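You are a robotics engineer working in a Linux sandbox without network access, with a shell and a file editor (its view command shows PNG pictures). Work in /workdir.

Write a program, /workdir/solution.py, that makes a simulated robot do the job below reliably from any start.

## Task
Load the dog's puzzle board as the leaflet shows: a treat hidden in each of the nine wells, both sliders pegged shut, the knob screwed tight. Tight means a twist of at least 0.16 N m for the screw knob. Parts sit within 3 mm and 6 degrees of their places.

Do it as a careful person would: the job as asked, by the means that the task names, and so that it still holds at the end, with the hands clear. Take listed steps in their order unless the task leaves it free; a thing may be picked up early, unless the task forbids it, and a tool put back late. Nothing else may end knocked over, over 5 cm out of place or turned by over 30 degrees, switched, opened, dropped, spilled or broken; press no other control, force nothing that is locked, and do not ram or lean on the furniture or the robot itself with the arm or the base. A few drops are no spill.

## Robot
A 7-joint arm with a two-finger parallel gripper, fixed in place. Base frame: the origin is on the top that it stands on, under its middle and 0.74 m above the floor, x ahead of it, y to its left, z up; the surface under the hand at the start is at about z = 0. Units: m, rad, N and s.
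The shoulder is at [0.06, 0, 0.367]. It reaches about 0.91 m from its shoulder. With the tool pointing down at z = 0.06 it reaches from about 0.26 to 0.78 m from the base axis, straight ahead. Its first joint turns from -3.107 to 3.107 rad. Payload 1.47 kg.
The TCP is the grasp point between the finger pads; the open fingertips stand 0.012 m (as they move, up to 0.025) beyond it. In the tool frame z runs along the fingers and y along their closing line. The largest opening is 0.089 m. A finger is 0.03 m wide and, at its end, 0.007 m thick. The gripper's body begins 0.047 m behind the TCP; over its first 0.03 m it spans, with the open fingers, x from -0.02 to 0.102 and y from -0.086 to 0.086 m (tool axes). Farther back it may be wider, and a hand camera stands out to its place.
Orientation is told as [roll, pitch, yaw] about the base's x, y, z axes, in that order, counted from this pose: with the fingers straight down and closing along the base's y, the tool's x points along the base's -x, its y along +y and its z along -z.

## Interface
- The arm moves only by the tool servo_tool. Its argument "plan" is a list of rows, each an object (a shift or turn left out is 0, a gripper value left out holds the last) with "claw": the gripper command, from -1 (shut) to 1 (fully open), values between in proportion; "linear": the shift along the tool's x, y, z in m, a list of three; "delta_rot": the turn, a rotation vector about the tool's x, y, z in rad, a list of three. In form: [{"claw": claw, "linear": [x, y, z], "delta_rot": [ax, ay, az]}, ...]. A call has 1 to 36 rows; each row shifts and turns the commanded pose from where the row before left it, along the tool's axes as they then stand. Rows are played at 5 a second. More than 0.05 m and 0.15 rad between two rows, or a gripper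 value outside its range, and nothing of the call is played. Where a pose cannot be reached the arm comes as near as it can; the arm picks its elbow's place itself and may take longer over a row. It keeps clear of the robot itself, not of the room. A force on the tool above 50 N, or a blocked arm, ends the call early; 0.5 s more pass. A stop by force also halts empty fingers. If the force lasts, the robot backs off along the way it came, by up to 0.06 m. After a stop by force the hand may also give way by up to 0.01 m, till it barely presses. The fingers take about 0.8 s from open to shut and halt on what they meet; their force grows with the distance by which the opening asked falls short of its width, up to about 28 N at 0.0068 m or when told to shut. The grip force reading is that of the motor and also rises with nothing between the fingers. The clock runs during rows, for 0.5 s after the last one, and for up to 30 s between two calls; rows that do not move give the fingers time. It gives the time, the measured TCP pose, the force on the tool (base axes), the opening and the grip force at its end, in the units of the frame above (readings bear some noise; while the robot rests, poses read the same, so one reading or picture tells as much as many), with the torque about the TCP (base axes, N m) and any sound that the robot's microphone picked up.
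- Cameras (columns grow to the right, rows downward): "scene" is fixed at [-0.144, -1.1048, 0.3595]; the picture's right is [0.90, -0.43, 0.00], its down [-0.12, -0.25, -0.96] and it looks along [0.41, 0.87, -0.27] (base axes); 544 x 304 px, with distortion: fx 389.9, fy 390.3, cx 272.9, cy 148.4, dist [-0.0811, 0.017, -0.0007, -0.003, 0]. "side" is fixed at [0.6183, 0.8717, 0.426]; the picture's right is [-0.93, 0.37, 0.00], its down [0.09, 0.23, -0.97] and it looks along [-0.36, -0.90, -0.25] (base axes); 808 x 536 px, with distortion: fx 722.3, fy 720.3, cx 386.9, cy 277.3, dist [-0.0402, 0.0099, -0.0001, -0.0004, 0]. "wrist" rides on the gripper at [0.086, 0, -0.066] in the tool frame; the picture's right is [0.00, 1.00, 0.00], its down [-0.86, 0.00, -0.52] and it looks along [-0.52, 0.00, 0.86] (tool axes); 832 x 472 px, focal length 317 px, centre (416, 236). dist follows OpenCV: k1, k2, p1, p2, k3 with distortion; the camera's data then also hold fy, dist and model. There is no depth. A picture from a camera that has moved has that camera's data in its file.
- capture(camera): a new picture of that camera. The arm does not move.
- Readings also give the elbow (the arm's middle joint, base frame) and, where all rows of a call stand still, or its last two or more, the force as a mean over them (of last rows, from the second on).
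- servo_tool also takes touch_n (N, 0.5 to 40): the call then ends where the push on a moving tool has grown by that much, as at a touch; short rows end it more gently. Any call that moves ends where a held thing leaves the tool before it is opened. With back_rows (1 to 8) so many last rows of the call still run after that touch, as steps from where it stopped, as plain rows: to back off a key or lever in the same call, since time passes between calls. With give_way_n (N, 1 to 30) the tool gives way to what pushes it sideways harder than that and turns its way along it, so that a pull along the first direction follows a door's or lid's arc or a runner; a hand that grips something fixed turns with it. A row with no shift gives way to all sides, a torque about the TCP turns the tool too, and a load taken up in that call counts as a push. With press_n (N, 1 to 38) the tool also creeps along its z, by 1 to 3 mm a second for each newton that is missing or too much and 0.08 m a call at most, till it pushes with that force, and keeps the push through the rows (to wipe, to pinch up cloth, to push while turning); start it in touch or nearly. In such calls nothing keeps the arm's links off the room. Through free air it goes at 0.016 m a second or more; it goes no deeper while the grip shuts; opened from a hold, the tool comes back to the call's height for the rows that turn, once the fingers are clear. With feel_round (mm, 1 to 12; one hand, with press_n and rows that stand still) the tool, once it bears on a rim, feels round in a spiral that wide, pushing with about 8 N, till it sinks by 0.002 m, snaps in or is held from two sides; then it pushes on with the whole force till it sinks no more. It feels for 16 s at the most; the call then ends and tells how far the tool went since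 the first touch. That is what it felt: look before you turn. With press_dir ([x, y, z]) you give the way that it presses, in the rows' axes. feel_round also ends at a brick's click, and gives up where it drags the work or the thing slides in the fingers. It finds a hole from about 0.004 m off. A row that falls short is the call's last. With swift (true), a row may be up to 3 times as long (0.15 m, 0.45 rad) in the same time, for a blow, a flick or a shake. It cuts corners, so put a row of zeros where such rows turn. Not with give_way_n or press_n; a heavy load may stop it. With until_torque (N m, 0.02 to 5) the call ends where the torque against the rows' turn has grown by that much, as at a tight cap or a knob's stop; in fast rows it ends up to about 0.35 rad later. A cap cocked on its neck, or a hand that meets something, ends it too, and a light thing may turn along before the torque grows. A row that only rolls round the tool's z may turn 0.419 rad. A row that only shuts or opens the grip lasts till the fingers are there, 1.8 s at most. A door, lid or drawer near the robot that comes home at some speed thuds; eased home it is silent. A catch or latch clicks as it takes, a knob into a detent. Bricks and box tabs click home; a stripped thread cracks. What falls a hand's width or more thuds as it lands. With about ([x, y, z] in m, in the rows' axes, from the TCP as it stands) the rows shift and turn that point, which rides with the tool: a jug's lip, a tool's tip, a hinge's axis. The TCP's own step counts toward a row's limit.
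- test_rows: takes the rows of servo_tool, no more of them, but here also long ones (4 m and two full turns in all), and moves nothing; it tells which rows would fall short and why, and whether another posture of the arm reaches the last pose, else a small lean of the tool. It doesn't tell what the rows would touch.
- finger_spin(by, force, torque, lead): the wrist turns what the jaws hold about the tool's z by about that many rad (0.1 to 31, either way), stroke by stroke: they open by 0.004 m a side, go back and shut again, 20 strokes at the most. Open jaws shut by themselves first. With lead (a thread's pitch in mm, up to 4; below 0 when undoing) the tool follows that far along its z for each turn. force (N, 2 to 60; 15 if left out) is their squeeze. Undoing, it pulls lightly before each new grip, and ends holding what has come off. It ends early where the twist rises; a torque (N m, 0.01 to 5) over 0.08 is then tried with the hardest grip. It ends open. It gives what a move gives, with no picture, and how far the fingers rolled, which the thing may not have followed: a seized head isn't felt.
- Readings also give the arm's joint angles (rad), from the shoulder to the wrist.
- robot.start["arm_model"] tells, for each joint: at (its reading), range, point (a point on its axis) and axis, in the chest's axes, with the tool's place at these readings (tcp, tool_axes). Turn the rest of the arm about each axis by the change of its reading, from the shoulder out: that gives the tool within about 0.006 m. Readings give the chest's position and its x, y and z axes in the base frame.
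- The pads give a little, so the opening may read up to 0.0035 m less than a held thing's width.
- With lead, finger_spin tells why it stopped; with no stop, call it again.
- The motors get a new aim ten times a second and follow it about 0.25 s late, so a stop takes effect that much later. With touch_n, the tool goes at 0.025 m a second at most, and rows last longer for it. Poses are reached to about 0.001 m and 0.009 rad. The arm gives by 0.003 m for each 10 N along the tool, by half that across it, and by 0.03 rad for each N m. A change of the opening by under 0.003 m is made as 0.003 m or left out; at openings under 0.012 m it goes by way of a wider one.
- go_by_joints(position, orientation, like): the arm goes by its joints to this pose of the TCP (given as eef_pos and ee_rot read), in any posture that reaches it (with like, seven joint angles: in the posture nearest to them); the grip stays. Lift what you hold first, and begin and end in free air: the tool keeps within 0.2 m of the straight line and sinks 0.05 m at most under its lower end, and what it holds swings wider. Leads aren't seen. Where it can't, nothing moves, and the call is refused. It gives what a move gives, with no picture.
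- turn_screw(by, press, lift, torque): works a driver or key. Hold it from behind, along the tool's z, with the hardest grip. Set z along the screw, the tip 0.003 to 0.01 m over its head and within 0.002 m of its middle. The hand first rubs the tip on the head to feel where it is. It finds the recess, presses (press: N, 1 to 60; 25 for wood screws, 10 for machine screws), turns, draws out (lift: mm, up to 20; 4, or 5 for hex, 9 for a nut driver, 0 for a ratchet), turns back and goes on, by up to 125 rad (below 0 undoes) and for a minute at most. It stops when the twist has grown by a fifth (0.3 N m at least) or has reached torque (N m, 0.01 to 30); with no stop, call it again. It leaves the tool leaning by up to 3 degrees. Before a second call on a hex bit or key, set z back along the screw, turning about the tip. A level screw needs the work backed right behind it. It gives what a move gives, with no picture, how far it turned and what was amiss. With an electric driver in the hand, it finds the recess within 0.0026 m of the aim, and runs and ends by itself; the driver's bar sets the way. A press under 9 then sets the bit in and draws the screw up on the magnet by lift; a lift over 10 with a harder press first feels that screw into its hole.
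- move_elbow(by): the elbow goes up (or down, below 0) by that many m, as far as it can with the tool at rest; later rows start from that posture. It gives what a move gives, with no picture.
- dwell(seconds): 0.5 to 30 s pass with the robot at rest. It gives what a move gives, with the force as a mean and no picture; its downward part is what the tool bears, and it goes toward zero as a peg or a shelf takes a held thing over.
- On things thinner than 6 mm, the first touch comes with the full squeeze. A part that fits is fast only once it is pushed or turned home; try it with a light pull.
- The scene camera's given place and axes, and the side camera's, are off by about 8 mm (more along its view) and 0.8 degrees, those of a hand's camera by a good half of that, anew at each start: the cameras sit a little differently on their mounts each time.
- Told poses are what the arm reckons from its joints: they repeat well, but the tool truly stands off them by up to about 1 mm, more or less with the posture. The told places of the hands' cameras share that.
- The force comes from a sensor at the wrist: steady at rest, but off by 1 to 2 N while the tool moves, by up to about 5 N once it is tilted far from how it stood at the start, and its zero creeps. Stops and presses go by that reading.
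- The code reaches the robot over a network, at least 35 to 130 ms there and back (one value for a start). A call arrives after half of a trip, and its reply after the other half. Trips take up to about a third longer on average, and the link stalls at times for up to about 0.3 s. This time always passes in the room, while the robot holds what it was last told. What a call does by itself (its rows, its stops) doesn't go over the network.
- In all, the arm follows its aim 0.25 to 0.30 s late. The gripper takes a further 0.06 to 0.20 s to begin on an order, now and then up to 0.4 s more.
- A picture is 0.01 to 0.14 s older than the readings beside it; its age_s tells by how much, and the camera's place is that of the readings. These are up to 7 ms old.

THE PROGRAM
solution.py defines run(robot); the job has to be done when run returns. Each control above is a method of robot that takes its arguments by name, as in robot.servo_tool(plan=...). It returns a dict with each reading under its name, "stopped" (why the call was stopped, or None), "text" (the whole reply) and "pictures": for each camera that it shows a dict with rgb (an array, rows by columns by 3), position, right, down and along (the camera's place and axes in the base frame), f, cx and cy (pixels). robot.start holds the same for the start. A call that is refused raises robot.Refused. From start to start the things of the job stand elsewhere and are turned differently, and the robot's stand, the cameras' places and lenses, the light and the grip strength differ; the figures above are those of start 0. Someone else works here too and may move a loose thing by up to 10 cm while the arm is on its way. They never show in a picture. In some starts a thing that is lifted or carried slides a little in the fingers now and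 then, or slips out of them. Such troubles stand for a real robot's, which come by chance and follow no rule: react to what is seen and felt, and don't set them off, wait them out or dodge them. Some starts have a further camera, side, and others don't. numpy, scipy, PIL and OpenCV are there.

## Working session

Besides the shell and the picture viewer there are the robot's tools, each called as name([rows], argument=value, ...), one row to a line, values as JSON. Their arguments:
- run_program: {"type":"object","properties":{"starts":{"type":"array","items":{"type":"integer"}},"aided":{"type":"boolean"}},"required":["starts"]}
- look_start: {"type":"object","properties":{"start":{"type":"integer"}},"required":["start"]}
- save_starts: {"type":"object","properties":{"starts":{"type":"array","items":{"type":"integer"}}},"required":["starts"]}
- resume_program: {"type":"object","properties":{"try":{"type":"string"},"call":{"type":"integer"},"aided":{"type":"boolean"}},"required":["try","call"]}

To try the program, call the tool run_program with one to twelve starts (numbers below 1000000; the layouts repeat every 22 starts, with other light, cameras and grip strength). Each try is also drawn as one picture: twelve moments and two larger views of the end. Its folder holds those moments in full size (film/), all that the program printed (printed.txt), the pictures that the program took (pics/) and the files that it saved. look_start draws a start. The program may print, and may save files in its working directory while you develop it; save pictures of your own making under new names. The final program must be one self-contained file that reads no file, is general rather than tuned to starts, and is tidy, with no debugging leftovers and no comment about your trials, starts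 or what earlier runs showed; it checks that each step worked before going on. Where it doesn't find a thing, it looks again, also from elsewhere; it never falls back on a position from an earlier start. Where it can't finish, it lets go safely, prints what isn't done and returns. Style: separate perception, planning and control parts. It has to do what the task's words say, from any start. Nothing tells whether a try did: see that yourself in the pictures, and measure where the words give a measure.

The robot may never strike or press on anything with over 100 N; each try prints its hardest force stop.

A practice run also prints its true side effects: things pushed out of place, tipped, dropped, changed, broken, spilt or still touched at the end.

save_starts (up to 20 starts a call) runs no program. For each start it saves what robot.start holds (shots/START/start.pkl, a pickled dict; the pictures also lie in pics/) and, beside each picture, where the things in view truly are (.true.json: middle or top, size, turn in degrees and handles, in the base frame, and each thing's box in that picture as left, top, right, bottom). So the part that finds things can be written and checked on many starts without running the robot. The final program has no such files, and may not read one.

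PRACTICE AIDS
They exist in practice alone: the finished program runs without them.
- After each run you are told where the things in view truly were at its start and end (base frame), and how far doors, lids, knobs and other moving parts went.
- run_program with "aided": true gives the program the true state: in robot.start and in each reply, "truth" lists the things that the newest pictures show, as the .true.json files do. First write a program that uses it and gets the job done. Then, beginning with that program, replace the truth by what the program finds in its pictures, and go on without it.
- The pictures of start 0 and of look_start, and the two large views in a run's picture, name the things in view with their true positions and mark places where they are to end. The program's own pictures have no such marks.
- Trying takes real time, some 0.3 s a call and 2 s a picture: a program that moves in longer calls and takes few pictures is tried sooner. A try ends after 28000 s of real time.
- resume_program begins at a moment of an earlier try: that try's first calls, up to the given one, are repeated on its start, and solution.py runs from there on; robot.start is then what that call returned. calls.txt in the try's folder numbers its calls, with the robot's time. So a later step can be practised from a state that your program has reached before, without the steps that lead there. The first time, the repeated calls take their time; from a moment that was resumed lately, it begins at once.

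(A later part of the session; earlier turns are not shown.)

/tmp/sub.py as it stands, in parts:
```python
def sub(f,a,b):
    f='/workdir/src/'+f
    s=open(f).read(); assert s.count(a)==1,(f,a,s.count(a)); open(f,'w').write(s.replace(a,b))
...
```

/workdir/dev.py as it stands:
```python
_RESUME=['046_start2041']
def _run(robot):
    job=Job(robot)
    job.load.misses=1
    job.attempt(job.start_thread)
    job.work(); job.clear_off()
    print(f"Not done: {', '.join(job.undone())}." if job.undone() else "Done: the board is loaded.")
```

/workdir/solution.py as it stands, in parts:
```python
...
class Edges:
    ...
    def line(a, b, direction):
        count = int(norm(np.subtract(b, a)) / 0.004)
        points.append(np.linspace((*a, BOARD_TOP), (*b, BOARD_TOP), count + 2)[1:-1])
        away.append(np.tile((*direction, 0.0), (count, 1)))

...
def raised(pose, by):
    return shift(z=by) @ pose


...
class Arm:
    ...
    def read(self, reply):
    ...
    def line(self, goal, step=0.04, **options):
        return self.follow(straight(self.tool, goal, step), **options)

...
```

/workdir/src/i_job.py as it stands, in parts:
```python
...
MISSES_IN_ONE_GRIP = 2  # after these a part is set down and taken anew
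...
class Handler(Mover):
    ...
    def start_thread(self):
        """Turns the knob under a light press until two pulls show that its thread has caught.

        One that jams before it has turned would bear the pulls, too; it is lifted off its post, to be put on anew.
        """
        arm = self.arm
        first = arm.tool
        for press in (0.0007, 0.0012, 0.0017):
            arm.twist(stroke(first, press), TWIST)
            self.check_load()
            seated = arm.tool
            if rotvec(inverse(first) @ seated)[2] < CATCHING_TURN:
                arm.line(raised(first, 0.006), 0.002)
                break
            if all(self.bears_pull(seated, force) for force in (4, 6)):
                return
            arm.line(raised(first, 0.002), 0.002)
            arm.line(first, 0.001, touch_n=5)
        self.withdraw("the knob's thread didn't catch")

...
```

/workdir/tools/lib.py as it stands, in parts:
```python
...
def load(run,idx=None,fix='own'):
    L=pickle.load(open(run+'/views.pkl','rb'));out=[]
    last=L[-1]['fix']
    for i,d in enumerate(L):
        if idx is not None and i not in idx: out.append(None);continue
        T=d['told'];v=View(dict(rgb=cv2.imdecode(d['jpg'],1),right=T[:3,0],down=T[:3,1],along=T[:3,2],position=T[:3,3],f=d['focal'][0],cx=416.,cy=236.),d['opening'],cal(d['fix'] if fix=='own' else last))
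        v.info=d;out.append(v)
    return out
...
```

resume_program(try="046_start2041", call=396, aided=true)

```text
start 2041: the program ran to its end; ended at 1274 s after 451 calls; force stops 0; side effects: none; picture: runs/050_start2041/film.png
truly, at the start (base frame, m): puzzle board middle [0.252, -0.075, 0.031], turned -84.0 degrees; liver treat middle [0.177, 0.316, 0.012], turned -119.0 degrees; liver treat middle [0.163, 0.273, 0.012], turned -102.0 degrees; liver treat middle [0.148, 0.229, 0.012], turned -108.0 degrees; liver treat middle [0.221, 0.302, 0.012], turned -114.0 degrees; liver treat middle [0.206, 0.258, 0.012], turned -97.0 degrees; liver treat middle [0.192, 0.215, 0.012], turned -103.0 degrees; liver treat middle [0.264, 0.287, 0.012], turned -109.0 degrees; liver treat middle [0.25, 0.244, 0.012], turned -115.0 degrees; liver treat middle [0.235, 0.2, 0.012], turned -98.0 degrees; cover cup middle [0.422, -0.271, 0.024], turned -10.0 degrees; cover cup middle [0.342, -0.309, 0.024], turned 10.0 degrees; cover cup middle [0.458, -0.393, 0.024], turned 15.0 degrees; bone block middle [0.267, -0.297, 0.013], turned -101.0 degrees; bone block middle [0.27, -0.394, 0.013], turned -98.0 degrees; slider lid middle [0.163, -0.293, 0.016], turned -86.0 degrees
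truly, at the end (base frame, m): puzzle board middle [0.241, -0.074, 0.031], turned -86.0 degrees; liver treat middle [0.31, -0.133, 0.029], turned 154.0 degrees; liver treat middle [0.303, -0.005, 0.029], turned -176.0 degrees; liver treat middle [0.171, -0.033, 0.018], turned 154.0 degrees; liver treat middle [0.306, -0.069, 0.029], turned 169.0 degrees; cover cup middle [0.311, -0.133, 0.05], turned -6.0 degrees; cover cup middle [0.303, -0.006, 0.05], turned 63.0 degrees; cover cup middle [0.307, -0.069, 0.05], turned 50.0 degrees; bone block middle [0.171, -0.034, 0.042], turned -86.0 degrees; bone block middle [0.176, -0.123, 0.042], turned -86.0 degrees; slider lid middle [0.264, 0.055, 0.043], turned 4.0 degrees; locking peg middle [0.229, 0.052, 0.036], turned 92.0 degrees; slider lid middle [0.282, -0.197, 0.043], turned 4.0 degrees; locking peg middle [0.247, -0.199, 0.036], turned 54.0 degrees; swivel bar middle [0.237, -0.074, 0.043], turned 94.0 degrees; screw knob middle [0.237, -0.074, 0.059], turned 103.0 degrees
[3 p-1] Setback: the knob's thread didn't catch.
[50 p7] Setback: the knob didn't go in.
[82 p10] Setback: the knob's thread didn't catch.
[124 p16] Setback: the knob's thread didn't catch.
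[238 p20] Setback: the knob didn't get tight.
[451 p39] Done: the board is loaded.
real 1250 cpu 20
```

```bash
cd /workdir && cut -c1-210 runs/050_start2041/log.txt | grep -v "stroke" | head -90
```

```text
[3 p-1] Setback: the knob's thread didn't catch.
[3 p-1] fill ('knob', 0.0)
[7 p0]    held knob 0.0 0.97 [-1.085 -0.03  -0.404] [0.044 0.024 0.036]
[7 p0]   aim [ 0.248 -0.075 -0.   ] -84.7 swivel 0.75 [0.311, -0.445, -1.084, 3.11, -1.033, 0.463, -0.112]
[9 p0]   down [0.179 0.269 2.798] True [0.  0.5 0.8]
[10 p0]   down [0.179 0.069 2.598] True [0.  0.7 0.7]
[12 p1]    held knob 0.0 0.85 [ 0.27   0.065 -0.618] [0.105 0.061 0.005]
[16 p1]   down [ 0.027 -0.8    3.382] True [0.1 0.8 0.9]
[17 p1]   down [-0.473 -1.     2.982] True [-0.1  0.4  2.5]
[19 p2]    held knob 0.0 0.85 [ 0.303 -0.16  -0.572] [ 0.105  0.057 -0.059]
[22 p2]   down [-0.357  0.26   4.616] True [-0.2  0.9  1. ]
[23 p2]   down [0.943 0.76  3.316] True [-0.2  0.8  1.4]
[25 p3]    held knob 0.0 0.8 [ 0.293  0.091 -0.579] [0.099 0.056 0.128]
[29 p3]   down [-0.252 -0.104  5.445] True [-0.2  0.5  1.6]
[30 p3]   down [-0.252 -0.004  5.245] True [-0.2  0.6  1.2]
[32 p4]    held knob 0.0 0.97 [ 0.228 -0.004 -0.456] [0.09  0.052 0.021]
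[34 p4]   down [-0.172 -0.101  4.495] True [-0.4  0.3  0.8]
[35 p4]   down [-0.272 -0.001  4.295] True [0.5 0.7 1.3]
[37 p5]    held knob 0.0 0.92 [ 0.177 -0.061 -0.278] [ 0.069  0.036 -0.121]
[39 p5]   down [ 0.394 -0.226  5.512] True [0.1 0.6 1.2]
[40 p5]   down [ 0.394 -0.126  5.412] True [0.2 0.7 1.1]
[42 p6]    held knob 0.0 0.93 [-0.197  0.009 -0.103] [0.033 0.016 0.032]
[46 p6]   down [0.085 0.016 4.308] True [0.7 0.1 2.3]
[47 p6]   down [ 0.185 -0.084  4.208] True [0.4 0.7 1.6]
[49 p7]    held knob 0.0 0.97 [ 0.076  0.01  -0.23 ] [ 0.055  0.029 -0.058]
[50 p7] Setback: the knob didn't go in.
[51 p7] fill ('knob', 0.0)
[58 p8]    held knob 0.0 1.0 [ 0.108  0.008 -0.109] [0.042 0.022 0.072]
[60 p8]   set down [0.371 0.34  0.001] 0 lean 0.007000031499089125 1.0341555341249407
[65 p9]   take [ 0.371  0.34  -0.   ] off 0.5 0 swivel/lean -0.0 0.0 [0.874, 0.466, -0.042, 2.272, 0.052, 0.403, -0.04]
[68 p9]   gripped 0.0289 20.7 [0.11  0.4   0.352]
[75 p10]    held knob 0.0 0.93 [-0.271 -0.216  0.331] [-0.06  -0.03  -0.067]
[75 p10]   aim [ 0.248 -0.075 -0.   ] -84.64 swivel 0.74 [0.351, -0.524, -1.159, 3.11, -1.119, 0.541, -0.051]
[79 p10]   down [-1.154 -0.239  0.212] True [-5.9  0.5 11.9]
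[82 p10] Setback: the knob's thread didn't catch.
[83 p10] fill ('knob', 0.0)
[87 p11]    held knob 0.0 0.92 [-0.741 -0.08  -0.27 ] [0.032 0.016 0.083]
[87 p11]   aim [ 0.245 -0.074 -0.   ] -85.1 swivel 0.74 [0.293, -0.476, -1.079, 3.119, -1.045, 0.49, -0.105]
[90 p11]   down [0.081 0.075 2.708] True [-0.3  0.4  1.3]
[91 p11]   down [-0.019  0.075  2.508] True [0.  0.6 1.4]
[93 p12]    held knob 0.0 0.97 [ 0.237 -0.012 -0.455] [0.089 0.051 0.051]
[97 p12]   down [ 0.524 -0.391  3.781] True [-1.7 -1.   5.3]
[98 p12]   down [ 0.224 -0.491  3.781] True [-1.1 -0.2  3.6]
[100 p13]    held knob 0.0 0.9 [ 0.261  0.014 -0.38 ] [0.077 0.047 0.01 ]
[103 p13]   down [0.317 0.969 4.009] True [-0.2  0.7  1.5]
[104 p13]   down [0.317 1.069 3.609] True [0.8 3.2 0.9]
[106 p14]    held knob 0.0 0.92 [ 0.108 -0.041 -0.235] [ 0.062  0.033 -0.083]
[110 p14]   down [ 0.315 -0.369  5.679] True [0.1 0.8 1. ]
[111 p14]   down [ 0.415 -0.369  5.179] True [0.1 0.7 1.1]
[113 p15]    held knob 0.0 0.92 [-0.387  0.002 -0.239] [ 0.04   0.026 -0.034]
[115 p15]   down [ 0.136 -0.25   4.969] True [-0.3  0.7  1.3]
[116 p15]   down [ 0.036 -0.05   4.569] True [-0.4  0.8  1.6]
[118 p16]    held knob 0.0 0.9 [-0.035 -0.006 -0.328] [ 0.064  0.034 -0.173]
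[121 p16]   down [0.447 0.259 0.29 ] True [  2.2   0.9 -11.9]
[124 p16] Setback: the knob's thread didn't catch.
[125 p16] fill ('knob', 0.0)
[132 p17]    held knob 0.0 1.0 [-1.087 -0.002 -0.398] [ 0.037  0.021 -0.069]
[134 p17]   set down [ 0.369  0.339 -0.001] 0 lean 0.0070000314990891245 -1.830413105436017
[139 p18]   take [ 0.369  0.339 -0.   ] off 0.3 0 swivel/lean -0.0 0.01 [0.82, 0.457, 0.009, 2.281, -0.002, 0.398, 0.002]
[142 p18]   gripped 0.0289 21.5 [-0.79  -0.035  0.555]
[149 p19]    held knob 0.0 0.93 [-0.637 -0.254  0.273] [-0.063 -0.03  -0.225]
[149 p19]   aim [ 0.242 -0.075 -0.   ] -85.53 swivel 0.74 [0.351, -0.532, -1.178, 3.112, -1.131, 0.545, -0.052]
[153 p19]   down [-1.406  0.053  0.07 ] True [  1.2   0.2 -10.3]
[155 p19]   thread [0. 0. 0.] stopped in row 1: the force on the tool changed by as much as was aske
[157 p19]   thread [ 0.8  0.4 -2.4] stopped in row 1: the force on the tool changed by as much as was aske
[161 p19] tighten
[168 p20]   aim [ 0.241 -0.073 -0.   ] -86.14 swivel 0.74 [0.415, -0.723, -1.339, 3.112, -1.311, 0.73, 0.033]
[238 p20] Setback: the knob didn't get tight.
[239 p20] tighten
[243 p21]   aim [ 0.241 -0.073 -0.   ] -86.14 swivel 0.73 [0.394, -0.691, -1.299, 3.119, -1.276, 0.698, 0.031]
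[343 p21] fill ('block', -0.045)
[351 p22]   take [ 0.265 -0.297  0.   ] off 0.4 1 swivel/lean 0.76 -0.46 [-0.764, 0.431, -0.059, 2.281, -0.326, 0.833, -0.358]
[354 p22]   gripped 0.0608 20.8 [-0.18   0.446  0.98 ]
[359 p23]    held block 0.0 0.85 [-0.427  0.179 -0.128] [ 0.004  0.067 -0.123]
[359 p23]   aim [ 0.24  -0.073  0.   ] -86.12 swivel 0.35 [-0.084, -0.134, -0.086, 3.075, -0.188, 0.653, -0.059]
[363 p23]   down [0.316 0.142 6.536] True [0.3 0.5 1. ]
[364 p23]   down [0.216 0.042 6.236] True [0.1 0.6 0.7]
[366 p24]    held block 0.0 0.86 [-0.388  0.146  0.177] [-0.075  0.094 -0.177]
[370 p24]   down [ 0.334 -0.034  7.65 ] True [0.5 0.8 1.2]
[371 p24]   down [ 0.334 -0.034  7.65 ] True [0.6 1.  1.1]
[373 p25]    held block 0.0 0.81 [-0.126  0.066  0.139] [-0.055 -0.072  0.138]
[376 p25]   down [-0.717  0.042 -0.095] True [0.3 1.2 0.3]
[379 p26]    seat block [ 0.99  1.    0.98 -0.06] [0.34  0.321]
[379 p26] fill ('block', 0.045)
[383 p27]   take [ 0.268 -0.394  0.   ] off 1.2 0 swivel/lean 0.95 -0.31 [-0.908, 0.522, -0.086, 2.117, -0.286, 0.73, -0.623]
[386 p27]   gripped 0.0608 20.7 [ 0.013 -0.463 -0.061]
[390 p28]    held block 0.0 0.87 [-0.303  0.281  0.081] [-0.039  0.061 -0.192]
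[390 p28]   aim [ 0.24  -0.074 -0.   ] -86.13 swivel 0.86 [-0.7, -0.143, 0.028, 3.074, -0.44, 0.475, -0.318]
[392 p28]   down [-0.721 -0.291  0.11 ] True [0.9 1.3 2.2]
[395 p29]    seat block [ 0.84  1.    0.99 -0.02] [-0.362  0.388]
```

View /workdir/runs/050_start2041/film.png

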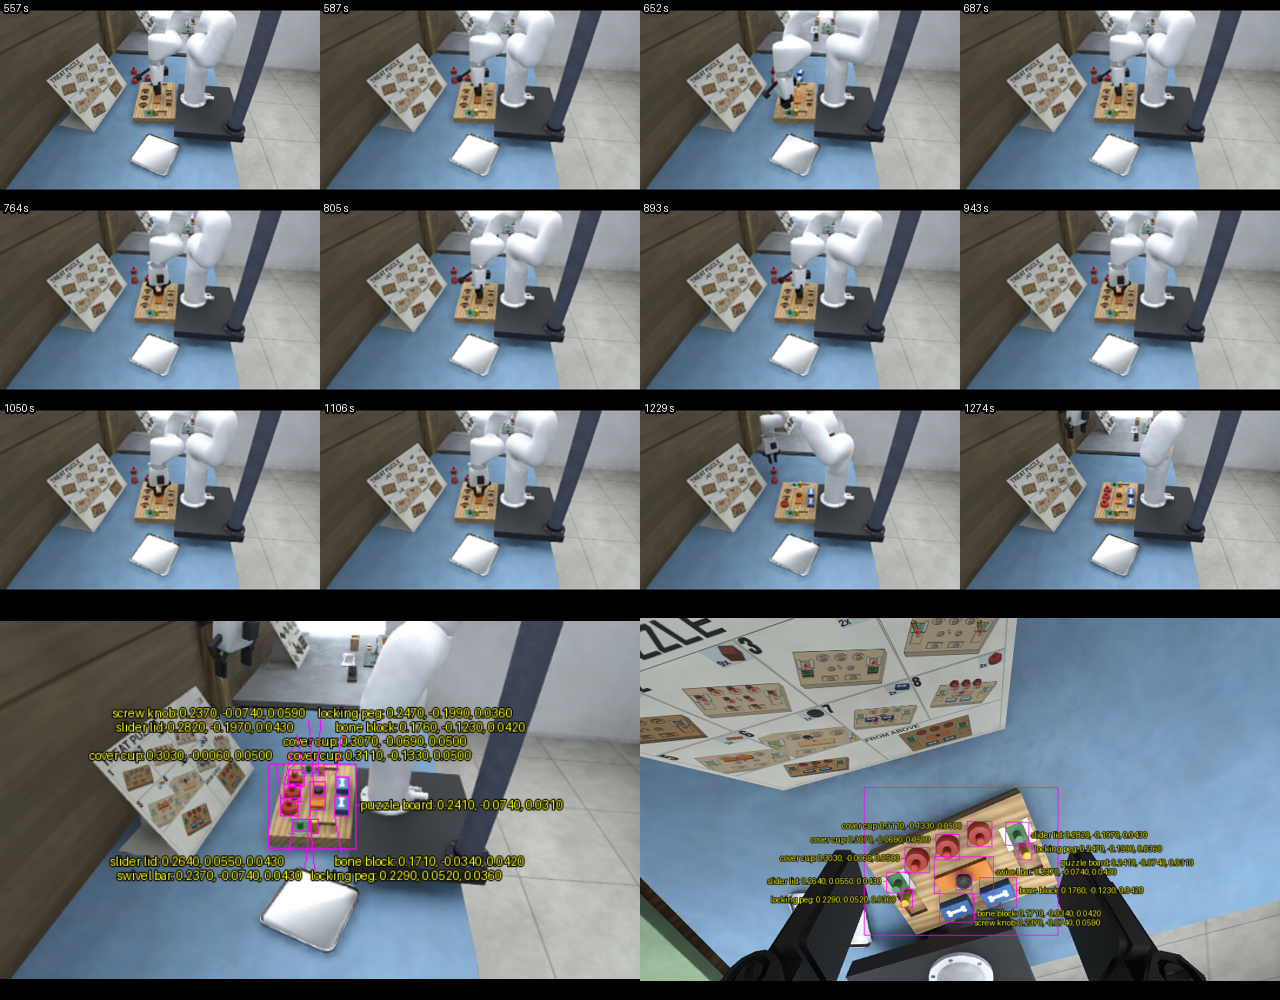

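```bash
cd /workdir && grep -n "def fit_held" -A42 src/e_parts.py; for r in runs/04[456]_start*; do grep -B6 -m1 " thread " $r/log.txt | grep "held knob" | tail -1 | cut -c10-100; done | tail -22; tools/tr.sh 050_start2041 76 82 260;  tools/tr.sh 050_start2041 150 160 260
```

```text
87:def fit_held(view, kind, held, bumped):
88-    """A held part's pose in the tool's frame from where it was last, or None if it isn't seen there.
89-
90-    It may sit firmly, have slid down the fingers or have tipped, which is likely only if it has bumped into something.
91-    """
92-    frame = view.tool @ shift(z=tip_reach(view.opening) - 0.006)
93-    firm = (0.001, 0.0006, 0.0004, 0.002, 0.004, 0.03), (6, 3, 2), 0.0
94-    slid = (0.0005, 0.0006, 0.004, 0.002, 0.004, 0.03), (14, 8, 5, 3, 2), 0.17
95-    tipped = (0.002, 0.0006, 0.005, 0.005, 0.1, 0.1), (20, 12, 6, 3, 2), 0.22 if bumped else 0.45
96-    best, best_score = None, 0.0
97-    for spread, reaches, doubt in (firm, slid, tipped):
98-        pose, agreement = fit_part([(view, view.fingers)], kind, view.tool @ held, frame, spread, reaches)
99-        if agreement > 0.5 and agreement - doubt > best_score:
100-            best, best_score = inverse(view.tool) @ pose, agreement - doubt
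101-            print('   held', kind.name, doubt, round(agreement, 2), (best - held)[:3, 3] * 1e3, np.degrees(rotvec(inverse(held) @ best)))  #DBG
102-    return best
103-
104-
105-def coverage(view, kind, pose, hidden):
106-    """How much of a part at this pose would be in sight, and how much of that has its colour."""
107-    stencil, low = view.stencil(kind.at(pose))
108-    shown = crop((~hidden).astype(np.uint8), low, stencil.shape[::-1]) & stencil
109-    coloured = grown(crop(colour_of(view, kind).astype(np.uint8), low, stencil.shape[::-1]), 1) & shown
110-    return shown.sum() / stencil.sum(), coloured.sum() / max(shown.sum(), 1)
111-
112-
113-def is_gone(view, thing, hidden, taken):
114-    """Whether a thing's place is well in sight and, but for the pixels taken by other finds, lacks its colour."""
115-    kind, pose = thing.kind, thing.pose
116-    return (view.stencil(kind.at(pose))[0].sum() > 300 and coverage(view, kind, pose, hidden)[0] > 0.7
117-            and coverage(view, kind, pose, hidden | taken)[1] < 0.3)
118-
119-
120-def evidence_of(mask, hidden):
121-    """How much each pixel speaks for a part being there."""
122-    return np.where(mask, 1.0, np.where(hidden, HIDDEN_EVIDENCE, -1.0)).astype(np.float32)
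123-
124-
125-def match_part(view, kind, evidence, pixel, floor):
126-    """The upright pose near a pixel whose silhouette gathers the most evidence."""
127-    def put(rest, pixel):
128-        middle = apply(rest, (0, 0, kind.height / 2))
129-        return shift(*(view.on_plane(pixel, floor + middle[2]) - middle)) @ rest
    held knob 0.17 0.74 [-0.508  0.068  0.469] [-0.036 -0.016  0.13 ]
    held knob 0.0 0.93 [-0.282  0.195  0.285] [-0.051 -0.015  0.112]
    held knob 0.0 0.98 [-0.209 -0.409  0.636] [ 0.06  -0.102 -0.002]
    held knob 0.0 0.96 [-0.601  0.402  0.549] [-0.102 -0.058 -0.064]
    held knob 0.0 0.92 [-0.361  0.163  0.611] [-0.126 -0.026 -0.044]
    held knob 0.0 1.0 [-0.554 -0.112  0.292] [-0.071 -0.018  0.009]
    held knob 0.0 0.97 [-0.596 -0.313  0.502] [-0.101 -0.026  0.021]
    held knob 0.0 0.73 [-0.444  0.029  0.448] [-0.066 -0.064 -0.053]
    held knob 0.0 0.92 [-0.478 -0.026  0.235] [ 0.035  0.037 -0.013]
    held knob 0.0 0.97 [-0.462  0.397  0.535] [-0.101 -0.022 -0.044]
    held knob 0.0 0.98 [-0.662 -0.077  0.173] [-0.049 -0.003  0.118]
    held knob 0.0 0.85 [-0.556 -0.318  0.309] [-0.051 -0.029  0.035]
    held knob 0.0 1.0 [-0.334 -0.025  0.489] [-0.096 -0.056  0.077]
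    held knob 0.0 0.98 [-1.046  0.397  0.509] [-0.119 -0.026 -0.04 ]
    held knob 0.0 0.9 [-0.649 -0.032 -0.025] [ 0.005  0.003 -0.06 ]
    held knob 0.0 0.75 [0.234 0.42  0.665] [-0.037 -0.124  0.091]
    held knob 0.0 0.9 [-0.481  0.412  0.623] [-0.058 -0.093 -0.171]
    held knob 0.0 1.0 [-0.637  0.085  0.547] [-0.097 -0.056  0.041]
    held knob 0.0 1.0 [-0.776 -0.004  0.342] [-0.049 -0.089 -0.052]
    held knob 0.0 1.0 [-0.277 -0.257  0.589] [-0.026 -0.107 -0.128]
    held knob 0.0 0.9 [-0.17  -0.055  0.501] [-0.081 -0.024  0.141]
    held knob 0.0 0.93 [-0.057 -0.038  0.677] [-0.116 -0.031 -0.071]
76 {'plan': 2} -> p: [0.2449,-0.0756,0.0971] | r: [0.003,0.004,-2.783] | F: [0.0,0.4,0.8] | T: [-0.04,-0.01,0.01] | o: 0.0289 | J: [0.412,-0.403,-1.229,3.101,-1.15,0.415,-0.033]
77 {'plan': 1} -> p: [0.2449,-0.0744,0.0982] | r: [0.002,-0.003,-2.782] | F: [-0.2,0.5,1.4] | T: [-0.06,-0.03,0.02] | o: 0.0289 | J: [0.415,-0.417,-1.216,3.1,-1.136,0.436,-0.033]
78 {'plan': 1} -> p: [0.2444,-0.0751,0.0981] | r: [-0.007,0.0,-2.791] | F: [-0.3,0.9,1.2] | T: [-0.11,-0.05,0.02] | o: 0.0289 | J: [0.415,-0.421,-1.229,3.098,-1.124,0.438,-0.047]
79 {'plan': 7,'touch_n': 6} -> p: [0.2435,-0.0751,0.0874] | r: [0.003,0.002,-2.784] | F: [-5.9,0.5,11.9] | T: [-0.01,0.18,0.05] | o: 0.0289 | J: [0.49,-0.276,-1.293,3.094,-1.148,0.29,-0.017] | stopped in row 7: touch
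### [79 p10]   down [-1.154 -0.239  0.212] True [-5.9  0.5 11.9]
80 {'plan': 30,'touch_n': 15,'until_torque': 0.22} -> p: [0.2435,-0.0744,0.0871] | r: [0.002,0.003,-2.786] | F: [-1.1,1.3,1.4] | T: [-0.06,-0.14,0.02] | o: 0.0289 | J: [0.494,-0.271,-1.295,3.094,-1.145,0.283,-0.019] | stopped in row 1: touch
81 {'plan': 5} -> p: [0.2442,-0.0759,0.0934] | r: [0.002,0.003,-2.784] | F: [0.0,0.8,1.2] | T: [-0.12,0.01,0.02] | o: 0.0289 | J: [0.435,-0.358,-1.248,3.098,-1.148,0.37,-0.03]
82 {'plan': 10,'touch_n': 15} -> p: [0.2435,-0.0753,0.1284] | r: [0.002,0.002,-2.784] | F: [0.1,0.7,1.3] | T: [-0.08,0.02,0.03] | o: 0.0289 | J: [0.248,-0.719,-1.044,3.128,-1.033,0.723,-0.126]
### [82 p10] Setback: the knob's thread didn't catch.
150 {'plan': 2} -> p: [0.2394,-0.0743,0.0979] | r: [0.002,0.003,-2.798] | F: [0.0,0.7,1.1] | T: [-0.1,0.01,0.01] | o: 0.0289 | J: [0.391,-0.454,-1.244,3.114,-1.196,0.461,-0.009]
151 {'plan': 1} -> p: [0.2399,-0.0755,0.098] | r: [0.002,0.003,-2.8] | F: [0.1,0.6,1.2] | T: [-0.06,0.03,0.01] | o: 0.0289 | J: [0.391,-0.454,-1.246,3.112,-1.194,0.461,-0.012]
152 {'plan': 1} -> p: [0.2397,-0.0743,0.0977] | r: [0.004,0.003,-2.798] | F: [-0.1,0.6,1.1] | T: [-0.07,-0.01,0.01] | o: 0.0289 | J: [0.391,-0.454,-1.243,3.114,-1.194,0.461,-0.009]
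153 {'plan': 7,'touch_n': 6} -> p: [0.2383,-0.0749,0.0875] | r: [-0.001,-0.007,-2.798] | F: [1.2,0.2,-10.3] | T: [-0.07,0.03,0.01] | o: 0.0289 | J: [0.487,-0.321,-1.319,3.098,-1.197,0.34,0.016] | stopped in row 7: touch
### [153 p19]   down [-1.406  0.053  0.07 ] True [  1.2   0.2 -10.3]
154 {'plan': 30,'touch_n': 15,'until_torque': 0.22} -> p: [0.238,-0.0755,0.0869] | r: [0.009,-0.002,1.913] | F: [-7.4,-1.1,6.3] | T: [-0.11,0.21,0.05] | o: 0.0289 | J: [0.248,-0.211,-1.007,3.129,-0.96,0.227,1.428]
155 {'plan': 12,'touch_n': 4} -> p: [0.238,-0.0755,0.0869] | r: [0.012,-0.002,1.913] | F: [-1.7,-1.0,-7.0] | T: [-0.08,-0.08,-0.01] | o: 0.0289 | J: [0.251,-0.211,-1.005,3.128,-0.953,0.232,1.428] | stopped in row 1: touch
### [155 p19]   thread [0. 0. 0.] stopped in row 1: the force on the tool changed by as much as was aske
156 {'plan': 1} -> p: [0.2397,-0.0748,0.0866] | r: [0.003,0.0,1.914] | F: [-0.8,0.7,-10.6] | T: [-0.13,-0.06,0.05] | o: 0.0289 | J: [0.255,-0.197,-1.007,3.128,-0.955,0.208,1.429]
157 {'plan': 13,'touch_n': 6} -> p: [0.2388,-0.0751,0.0845] | r: [0.003,0.0,1.911] | F: [-7.8,2.2,21.8] | T: [-0.01,0.08,0.02] | o: 0.0289 | J: [0.262,-0.176,-1.011,3.128,-0.949,0.187,1.431] | stopped in row 1: touch
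### [157 p19]   thread [ 0.8  0.4 -2.4] stopped in row 1: the force on the tool changed by as much as was aske
158 {'plan': 1} -> p: [0.2382,-0.075,0.0859] | r: [0.011,-0.002,1.92] | F: [0.5,1.2,-13.5] | T: [-0.12,0.07,0.05] | o: 0.0289 | J: [0.257,-0.194,-1.005,3.128,-0.953,0.213,1.424]
159 {'plan': 1,'claw': -0.12} -> p: [0.2386,-0.0751,0.0857] | r: [0.007,0.0,1.921] | F: [0.3,0.6,1.2] | T: [-0.06,0.05,0.01] | o: 0.0391 | J: [0.253,-0.188,-1.005,3.129,-0.958,0.202,1.426]
160 {'plan': 4} -> p: [0.2387,-0.0757,0.1388] | r: [0.005,0.0,1.922] | F: [0.2,0.5,1.1] | T: [-0.05,0.03,0.01] | o: 0.0391 | J: [0.103,-0.742,-0.848,3.154,-0.86,0.738,1.339]
```

```bash
cd /workdir && python3 - <<'E'
import pickle
m,s=pickle.load(open('runs/050_start2041/moves.pkl','rb'))
import pprint
m,s=pickle.load(open('runs/046_start2041/moves.pkl','rb'))
am=s['arm_model']
pprint.pprint(am,width=200)
E
grep "stroke" runs/050_start2041/log.txt | cut -c1-220 | head -24
```

```text
{'at': [-0.87458, -0.06929, 0.03578, 2.21744, 0.00314, 0.99309, 2.30191],
 'axis': [[0.0, 0.0, 1.0], [0.7673, 0.6413, 0.0], [-0.0444, 0.0531, 0.9976], [0.744, 0.6682, -0.0025], [0.5589, -0.6243, -0.5458], [0.7451, 0.6669, 0.0002], [0.0004, -0.0002, -1.0]],
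 'point': [[0.06, 0.0, 0.0], [0.06, 0.0, 0.0], [0.047, 0.0156, 0.2923], [0.082, -0.0234, 0.296], [0.3018, -0.2686, 0.174], [0.3018, -0.2686, 0.174], [0.3525, -0.3252, 0.077]],
 'range': [[-3.05433, 3.05433], [-2.02458, 2.05949], [-3.05433, 3.05433], [-0.05236, 3.15905], [-3.05433, 3.05433], [-1.65806, 3.10669], [-3.05433, 3.05433]],
 'slides': [False, False, False, False, False, False, False],
 'tcp': [0.3526, -0.3253, -0.0728],
 'tool_axes': [[-1.0, 0.0011, -0.0004], [0.0011, 1.0, -0.0002], [0.0004, -0.0002, -1.0]]}
[175 p20]   stroke [-0.205 -0.242  0.017] [ 0.095  0.558 -0.183] 1.034 [0.5 1.4 1.9] [-0.08, 0.02, -0.01] [0.698, -0.414, -1.59, 3.067, -1.415, 0.421, 1.215] stopped in row 22: the force on the tool changed b
[180 p20]   stroke [-0.405 -0.342 -0.383] [ 0.295  0.758 -0.583] 1.572 [-0.2  3.1  2.2] [-0.04, 0.01, 0.04] [0.702, -0.339, -1.578, 3.072, -1.379, 0.342, 1.733] None
[187 p20]   stroke [ 0.195 -0.342  0.517] [0.495 0.458 0.217] 1.569 [ 3.6 -1.7  1.2] [-0.04, 0.04, 0.02] [0.684, -0.342, -1.555, 3.072, -1.367, 0.349, 1.721] None
[193 p20]   stroke [ 0.395 -0.342  0.617] [0.595 0.058 0.317] 1.568 [0.2 0.2 1.1] [-0.06, 0.0, 0.02] [0.681, -0.358, -1.562, 3.072, -1.386, 0.361, 1.731] None
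[198 p20]   stroke [-0.105 -0.442 -0.083] [ 0.395  0.458 -0.583] 1.569 [3.9 3.5 1.2] [-0.09, 0.13, 0.03] [0.7, -0.344, -1.576, 3.07, -1.37, 0.347, 1.726] None
[204 p20]   stroke [-0.305 -0.542 -0.483] [ 0.095  0.358 -0.383] 1.563 [1.1 3.3 3.5] [-0.08, 0.24, 0.01] [0.703, -0.361, -1.583, 3.068, -1.41, 0.367, 1.752] None
[209 p20]   stroke [-0.405 -0.542  0.617] [-0.405 -0.542  0.617] 0.049 [-0.1 -0.1  1.2] [-0.04, 0.01, -0.01] [0.681, -0.496, -1.604, 3.063, -1.452, 0.499, 0.234] stopped in row 3: the force on the tool changed by
[214 p20]   stroke [-0.005 -0.142  0.017] [ 0.595  0.358 -0.283] 1.567 [3.4 1.5 1.1] [-0.09, 0.0, 0.01] [0.7, -0.363, -1.573, 3.068, -1.403, 0.372, 1.751] None
[219 p20]   stroke [-0.105 -0.342  0.517] [0.495 0.358 0.017] 1.563 [0.7 1.2 2.1] [-0.1, 0.01, 0.01] [0.689, -0.347, -1.555, 3.072, -1.372, 0.36, 1.735] None
[226 p20]   stroke [ 0.495 -0.142 -0.683] [ 0.595 -0.042 -0.983] 1.57 [0.4 0.4 1.2] [-0.13, 0.09, 0.01] [0.716, -0.335, -1.585, 3.067, -1.379, 0.342, 1.738] None
[231 p20]   stroke [ 0.095 -0.442  0.517] [0.495 0.458 0.117] 1.576 [3.7 1.9 1.2] [-0.09, 0.0, 0.01] [0.686, -0.342, -1.56, 3.072, -1.368, 0.347, 1.728] None
[236 p20]   stroke [-0.105 -0.642  0.417] [-0.105 -0.542  0.417] 0.16 [0.6 0.7 1.2] [-0.11, -0.03, -0.03] [0.684, -0.487, -1.607, 3.063, -1.459, 0.485, 0.347] stopped in row 5: the force on the tool changed by
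[250 p21]   stroke [ 0.075 -0.42  -0.247] [ 0.175 -0.12  -0.547] 1.572 [5.  2.5 1. ] [-0.14, 0.04, 0.0] [0.642, -0.216, -1.477, 3.089, -1.26, 0.223, 1.663] None
[255 p21]   stroke [ 0.375 -0.22   0.153] [ 0.475 -0.22  -0.247] 1.566 [0.2 0.5 1.1] [-0.1, 0.05, 0.0] [0.623, -0.211, -1.456, 3.091, -1.243, 0.218, 1.642] None
[262 p21]   stroke [ 0.575 -0.32  -0.047] [ 0.475 -0.52  -0.347] 1.567 [-0.2  0.5  1.2] [-0.18, 0.06, 0.04] [0.634, -0.204, -1.454, 3.089, -1.229, 0.218, 1.641] None
[267 p21]   stroke [-0.625 -0.42  -0.447] [ 0.175  0.78  -0.847] 1.563 [1.  4.3 1.7] [-0.08, 0.03, 0.0] [0.656, -0.222, -1.489, 3.087, -1.258, 0.23, 1.663] None
[274 p21]   stroke [-0.225 -0.62  -0.147] [ 0.075 -0.02  -0.647] 1.572 [-0.6  3.5  3.3] [-0.11, -0.01, 0.02] [0.644, -0.215, -1.485, 3.091, -1.244, 0.216, 1.634] None
[279 p21]   stroke [ 0.675 -0.22  -0.247] [ 0.575 -0.32  -0.547] 1.571 [0.3 0.4 1.7] [-0.09, 0.07, 0.02] [0.625, -0.202, -1.452, 3.093, -1.216, 0.209, 1.627] None
[285 p21]   stroke [ 0.375 -0.42   0.453] [ 0.175 -0.72   0.353] 1.573 [-3.9 -3.   3.3] [-0.11, 0.01, 0.03] [0.621, -0.227, -1.457, 3.089, -1.264, 0.237, 1.669] None
[291 p21]   stroke [-0.325 -0.52  -0.147] [-0.125 -0.32  -0.447] 1.572 [0.9 1.4 0.8] [-0.17, 0.1, 0.02] [0.632, -0.222, -1.464, 3.089, -1.239, 0.23, 1.637] None
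[297 p21]   stroke [ 0.475 -0.12  -0.147] [ 0.075 -1.02  -0.547] 1.567 [-0.2 -2.4  0.9] [-0.18, 0.01, 0.01] [0.632, -0.209, -1.457, 3.089, -1.222, 0.223, 1.63] None
[304 p21]   stroke [ 0.175 -0.22   0.253] [ 0.175 -0.32   0.153] 1.565 [0.6 1.3 1.4] [-0.14, 0.04, 0.01] [0.614, -0.215, -1.433, 3.091, -1.236, 0.234, 1.651] None
[311 p21]   stroke [-0.025 -0.42  -0.347] [ 0.175 -0.12  -0.647] 1.565 [0.8 0.9 1.6] [-0.11, 0.11, 0.02] [0.634, -0.218, -1.456, 3.087, -1.244, 0.234, 1.656] None
[318 p21]   stroke [ 0.175 -0.12  -0.047] [-0.025 -0.42  -0.247] 1.567 [ 0.  -2.4  0.9] [-0.13, 0.05, -0.01] [0.618, -0.206, -1.452, 3.091, -1.267, 0.213, 1.67] None
```

```bash
cd /workdir && python3 - <<'E'
exec(open('/tmp/sub.py').read())
sub('i_job.py','''                arm.line(raised(first, 0.006), 0.002)
                break
''','''                arm.line(raised(first, 0.006), 0.002)
                self.load.misses = MISSES_IN_ONE_GRIP
                break
''')
sub('i_job.py','it is lifted off its post, to be put on anew.','it is lifted off its post, to be taken anew.')
E
: > dev.py; rm -rf /tmp/src_051; cp -r src /tmp/src_051; tools/build.sh final && python3 /tmp/lint.py; grep -c "DBG" solution.py; grep -n "open(\|pickle\|truth\|import" solution.py; python3 -c "import solution"
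```

```text
2627 solution.py
once: []
attrs: set()
Counter({115: 52, 120: 7})
0
6:import itertools
7:from collections import Counter
8:from dataclasses import dataclass, field, replace
10:import cv2
11:import numpy as np
12:from scipy.ndimage import map_coordinates
13:from scipy.spatial.transform import Rotation
```

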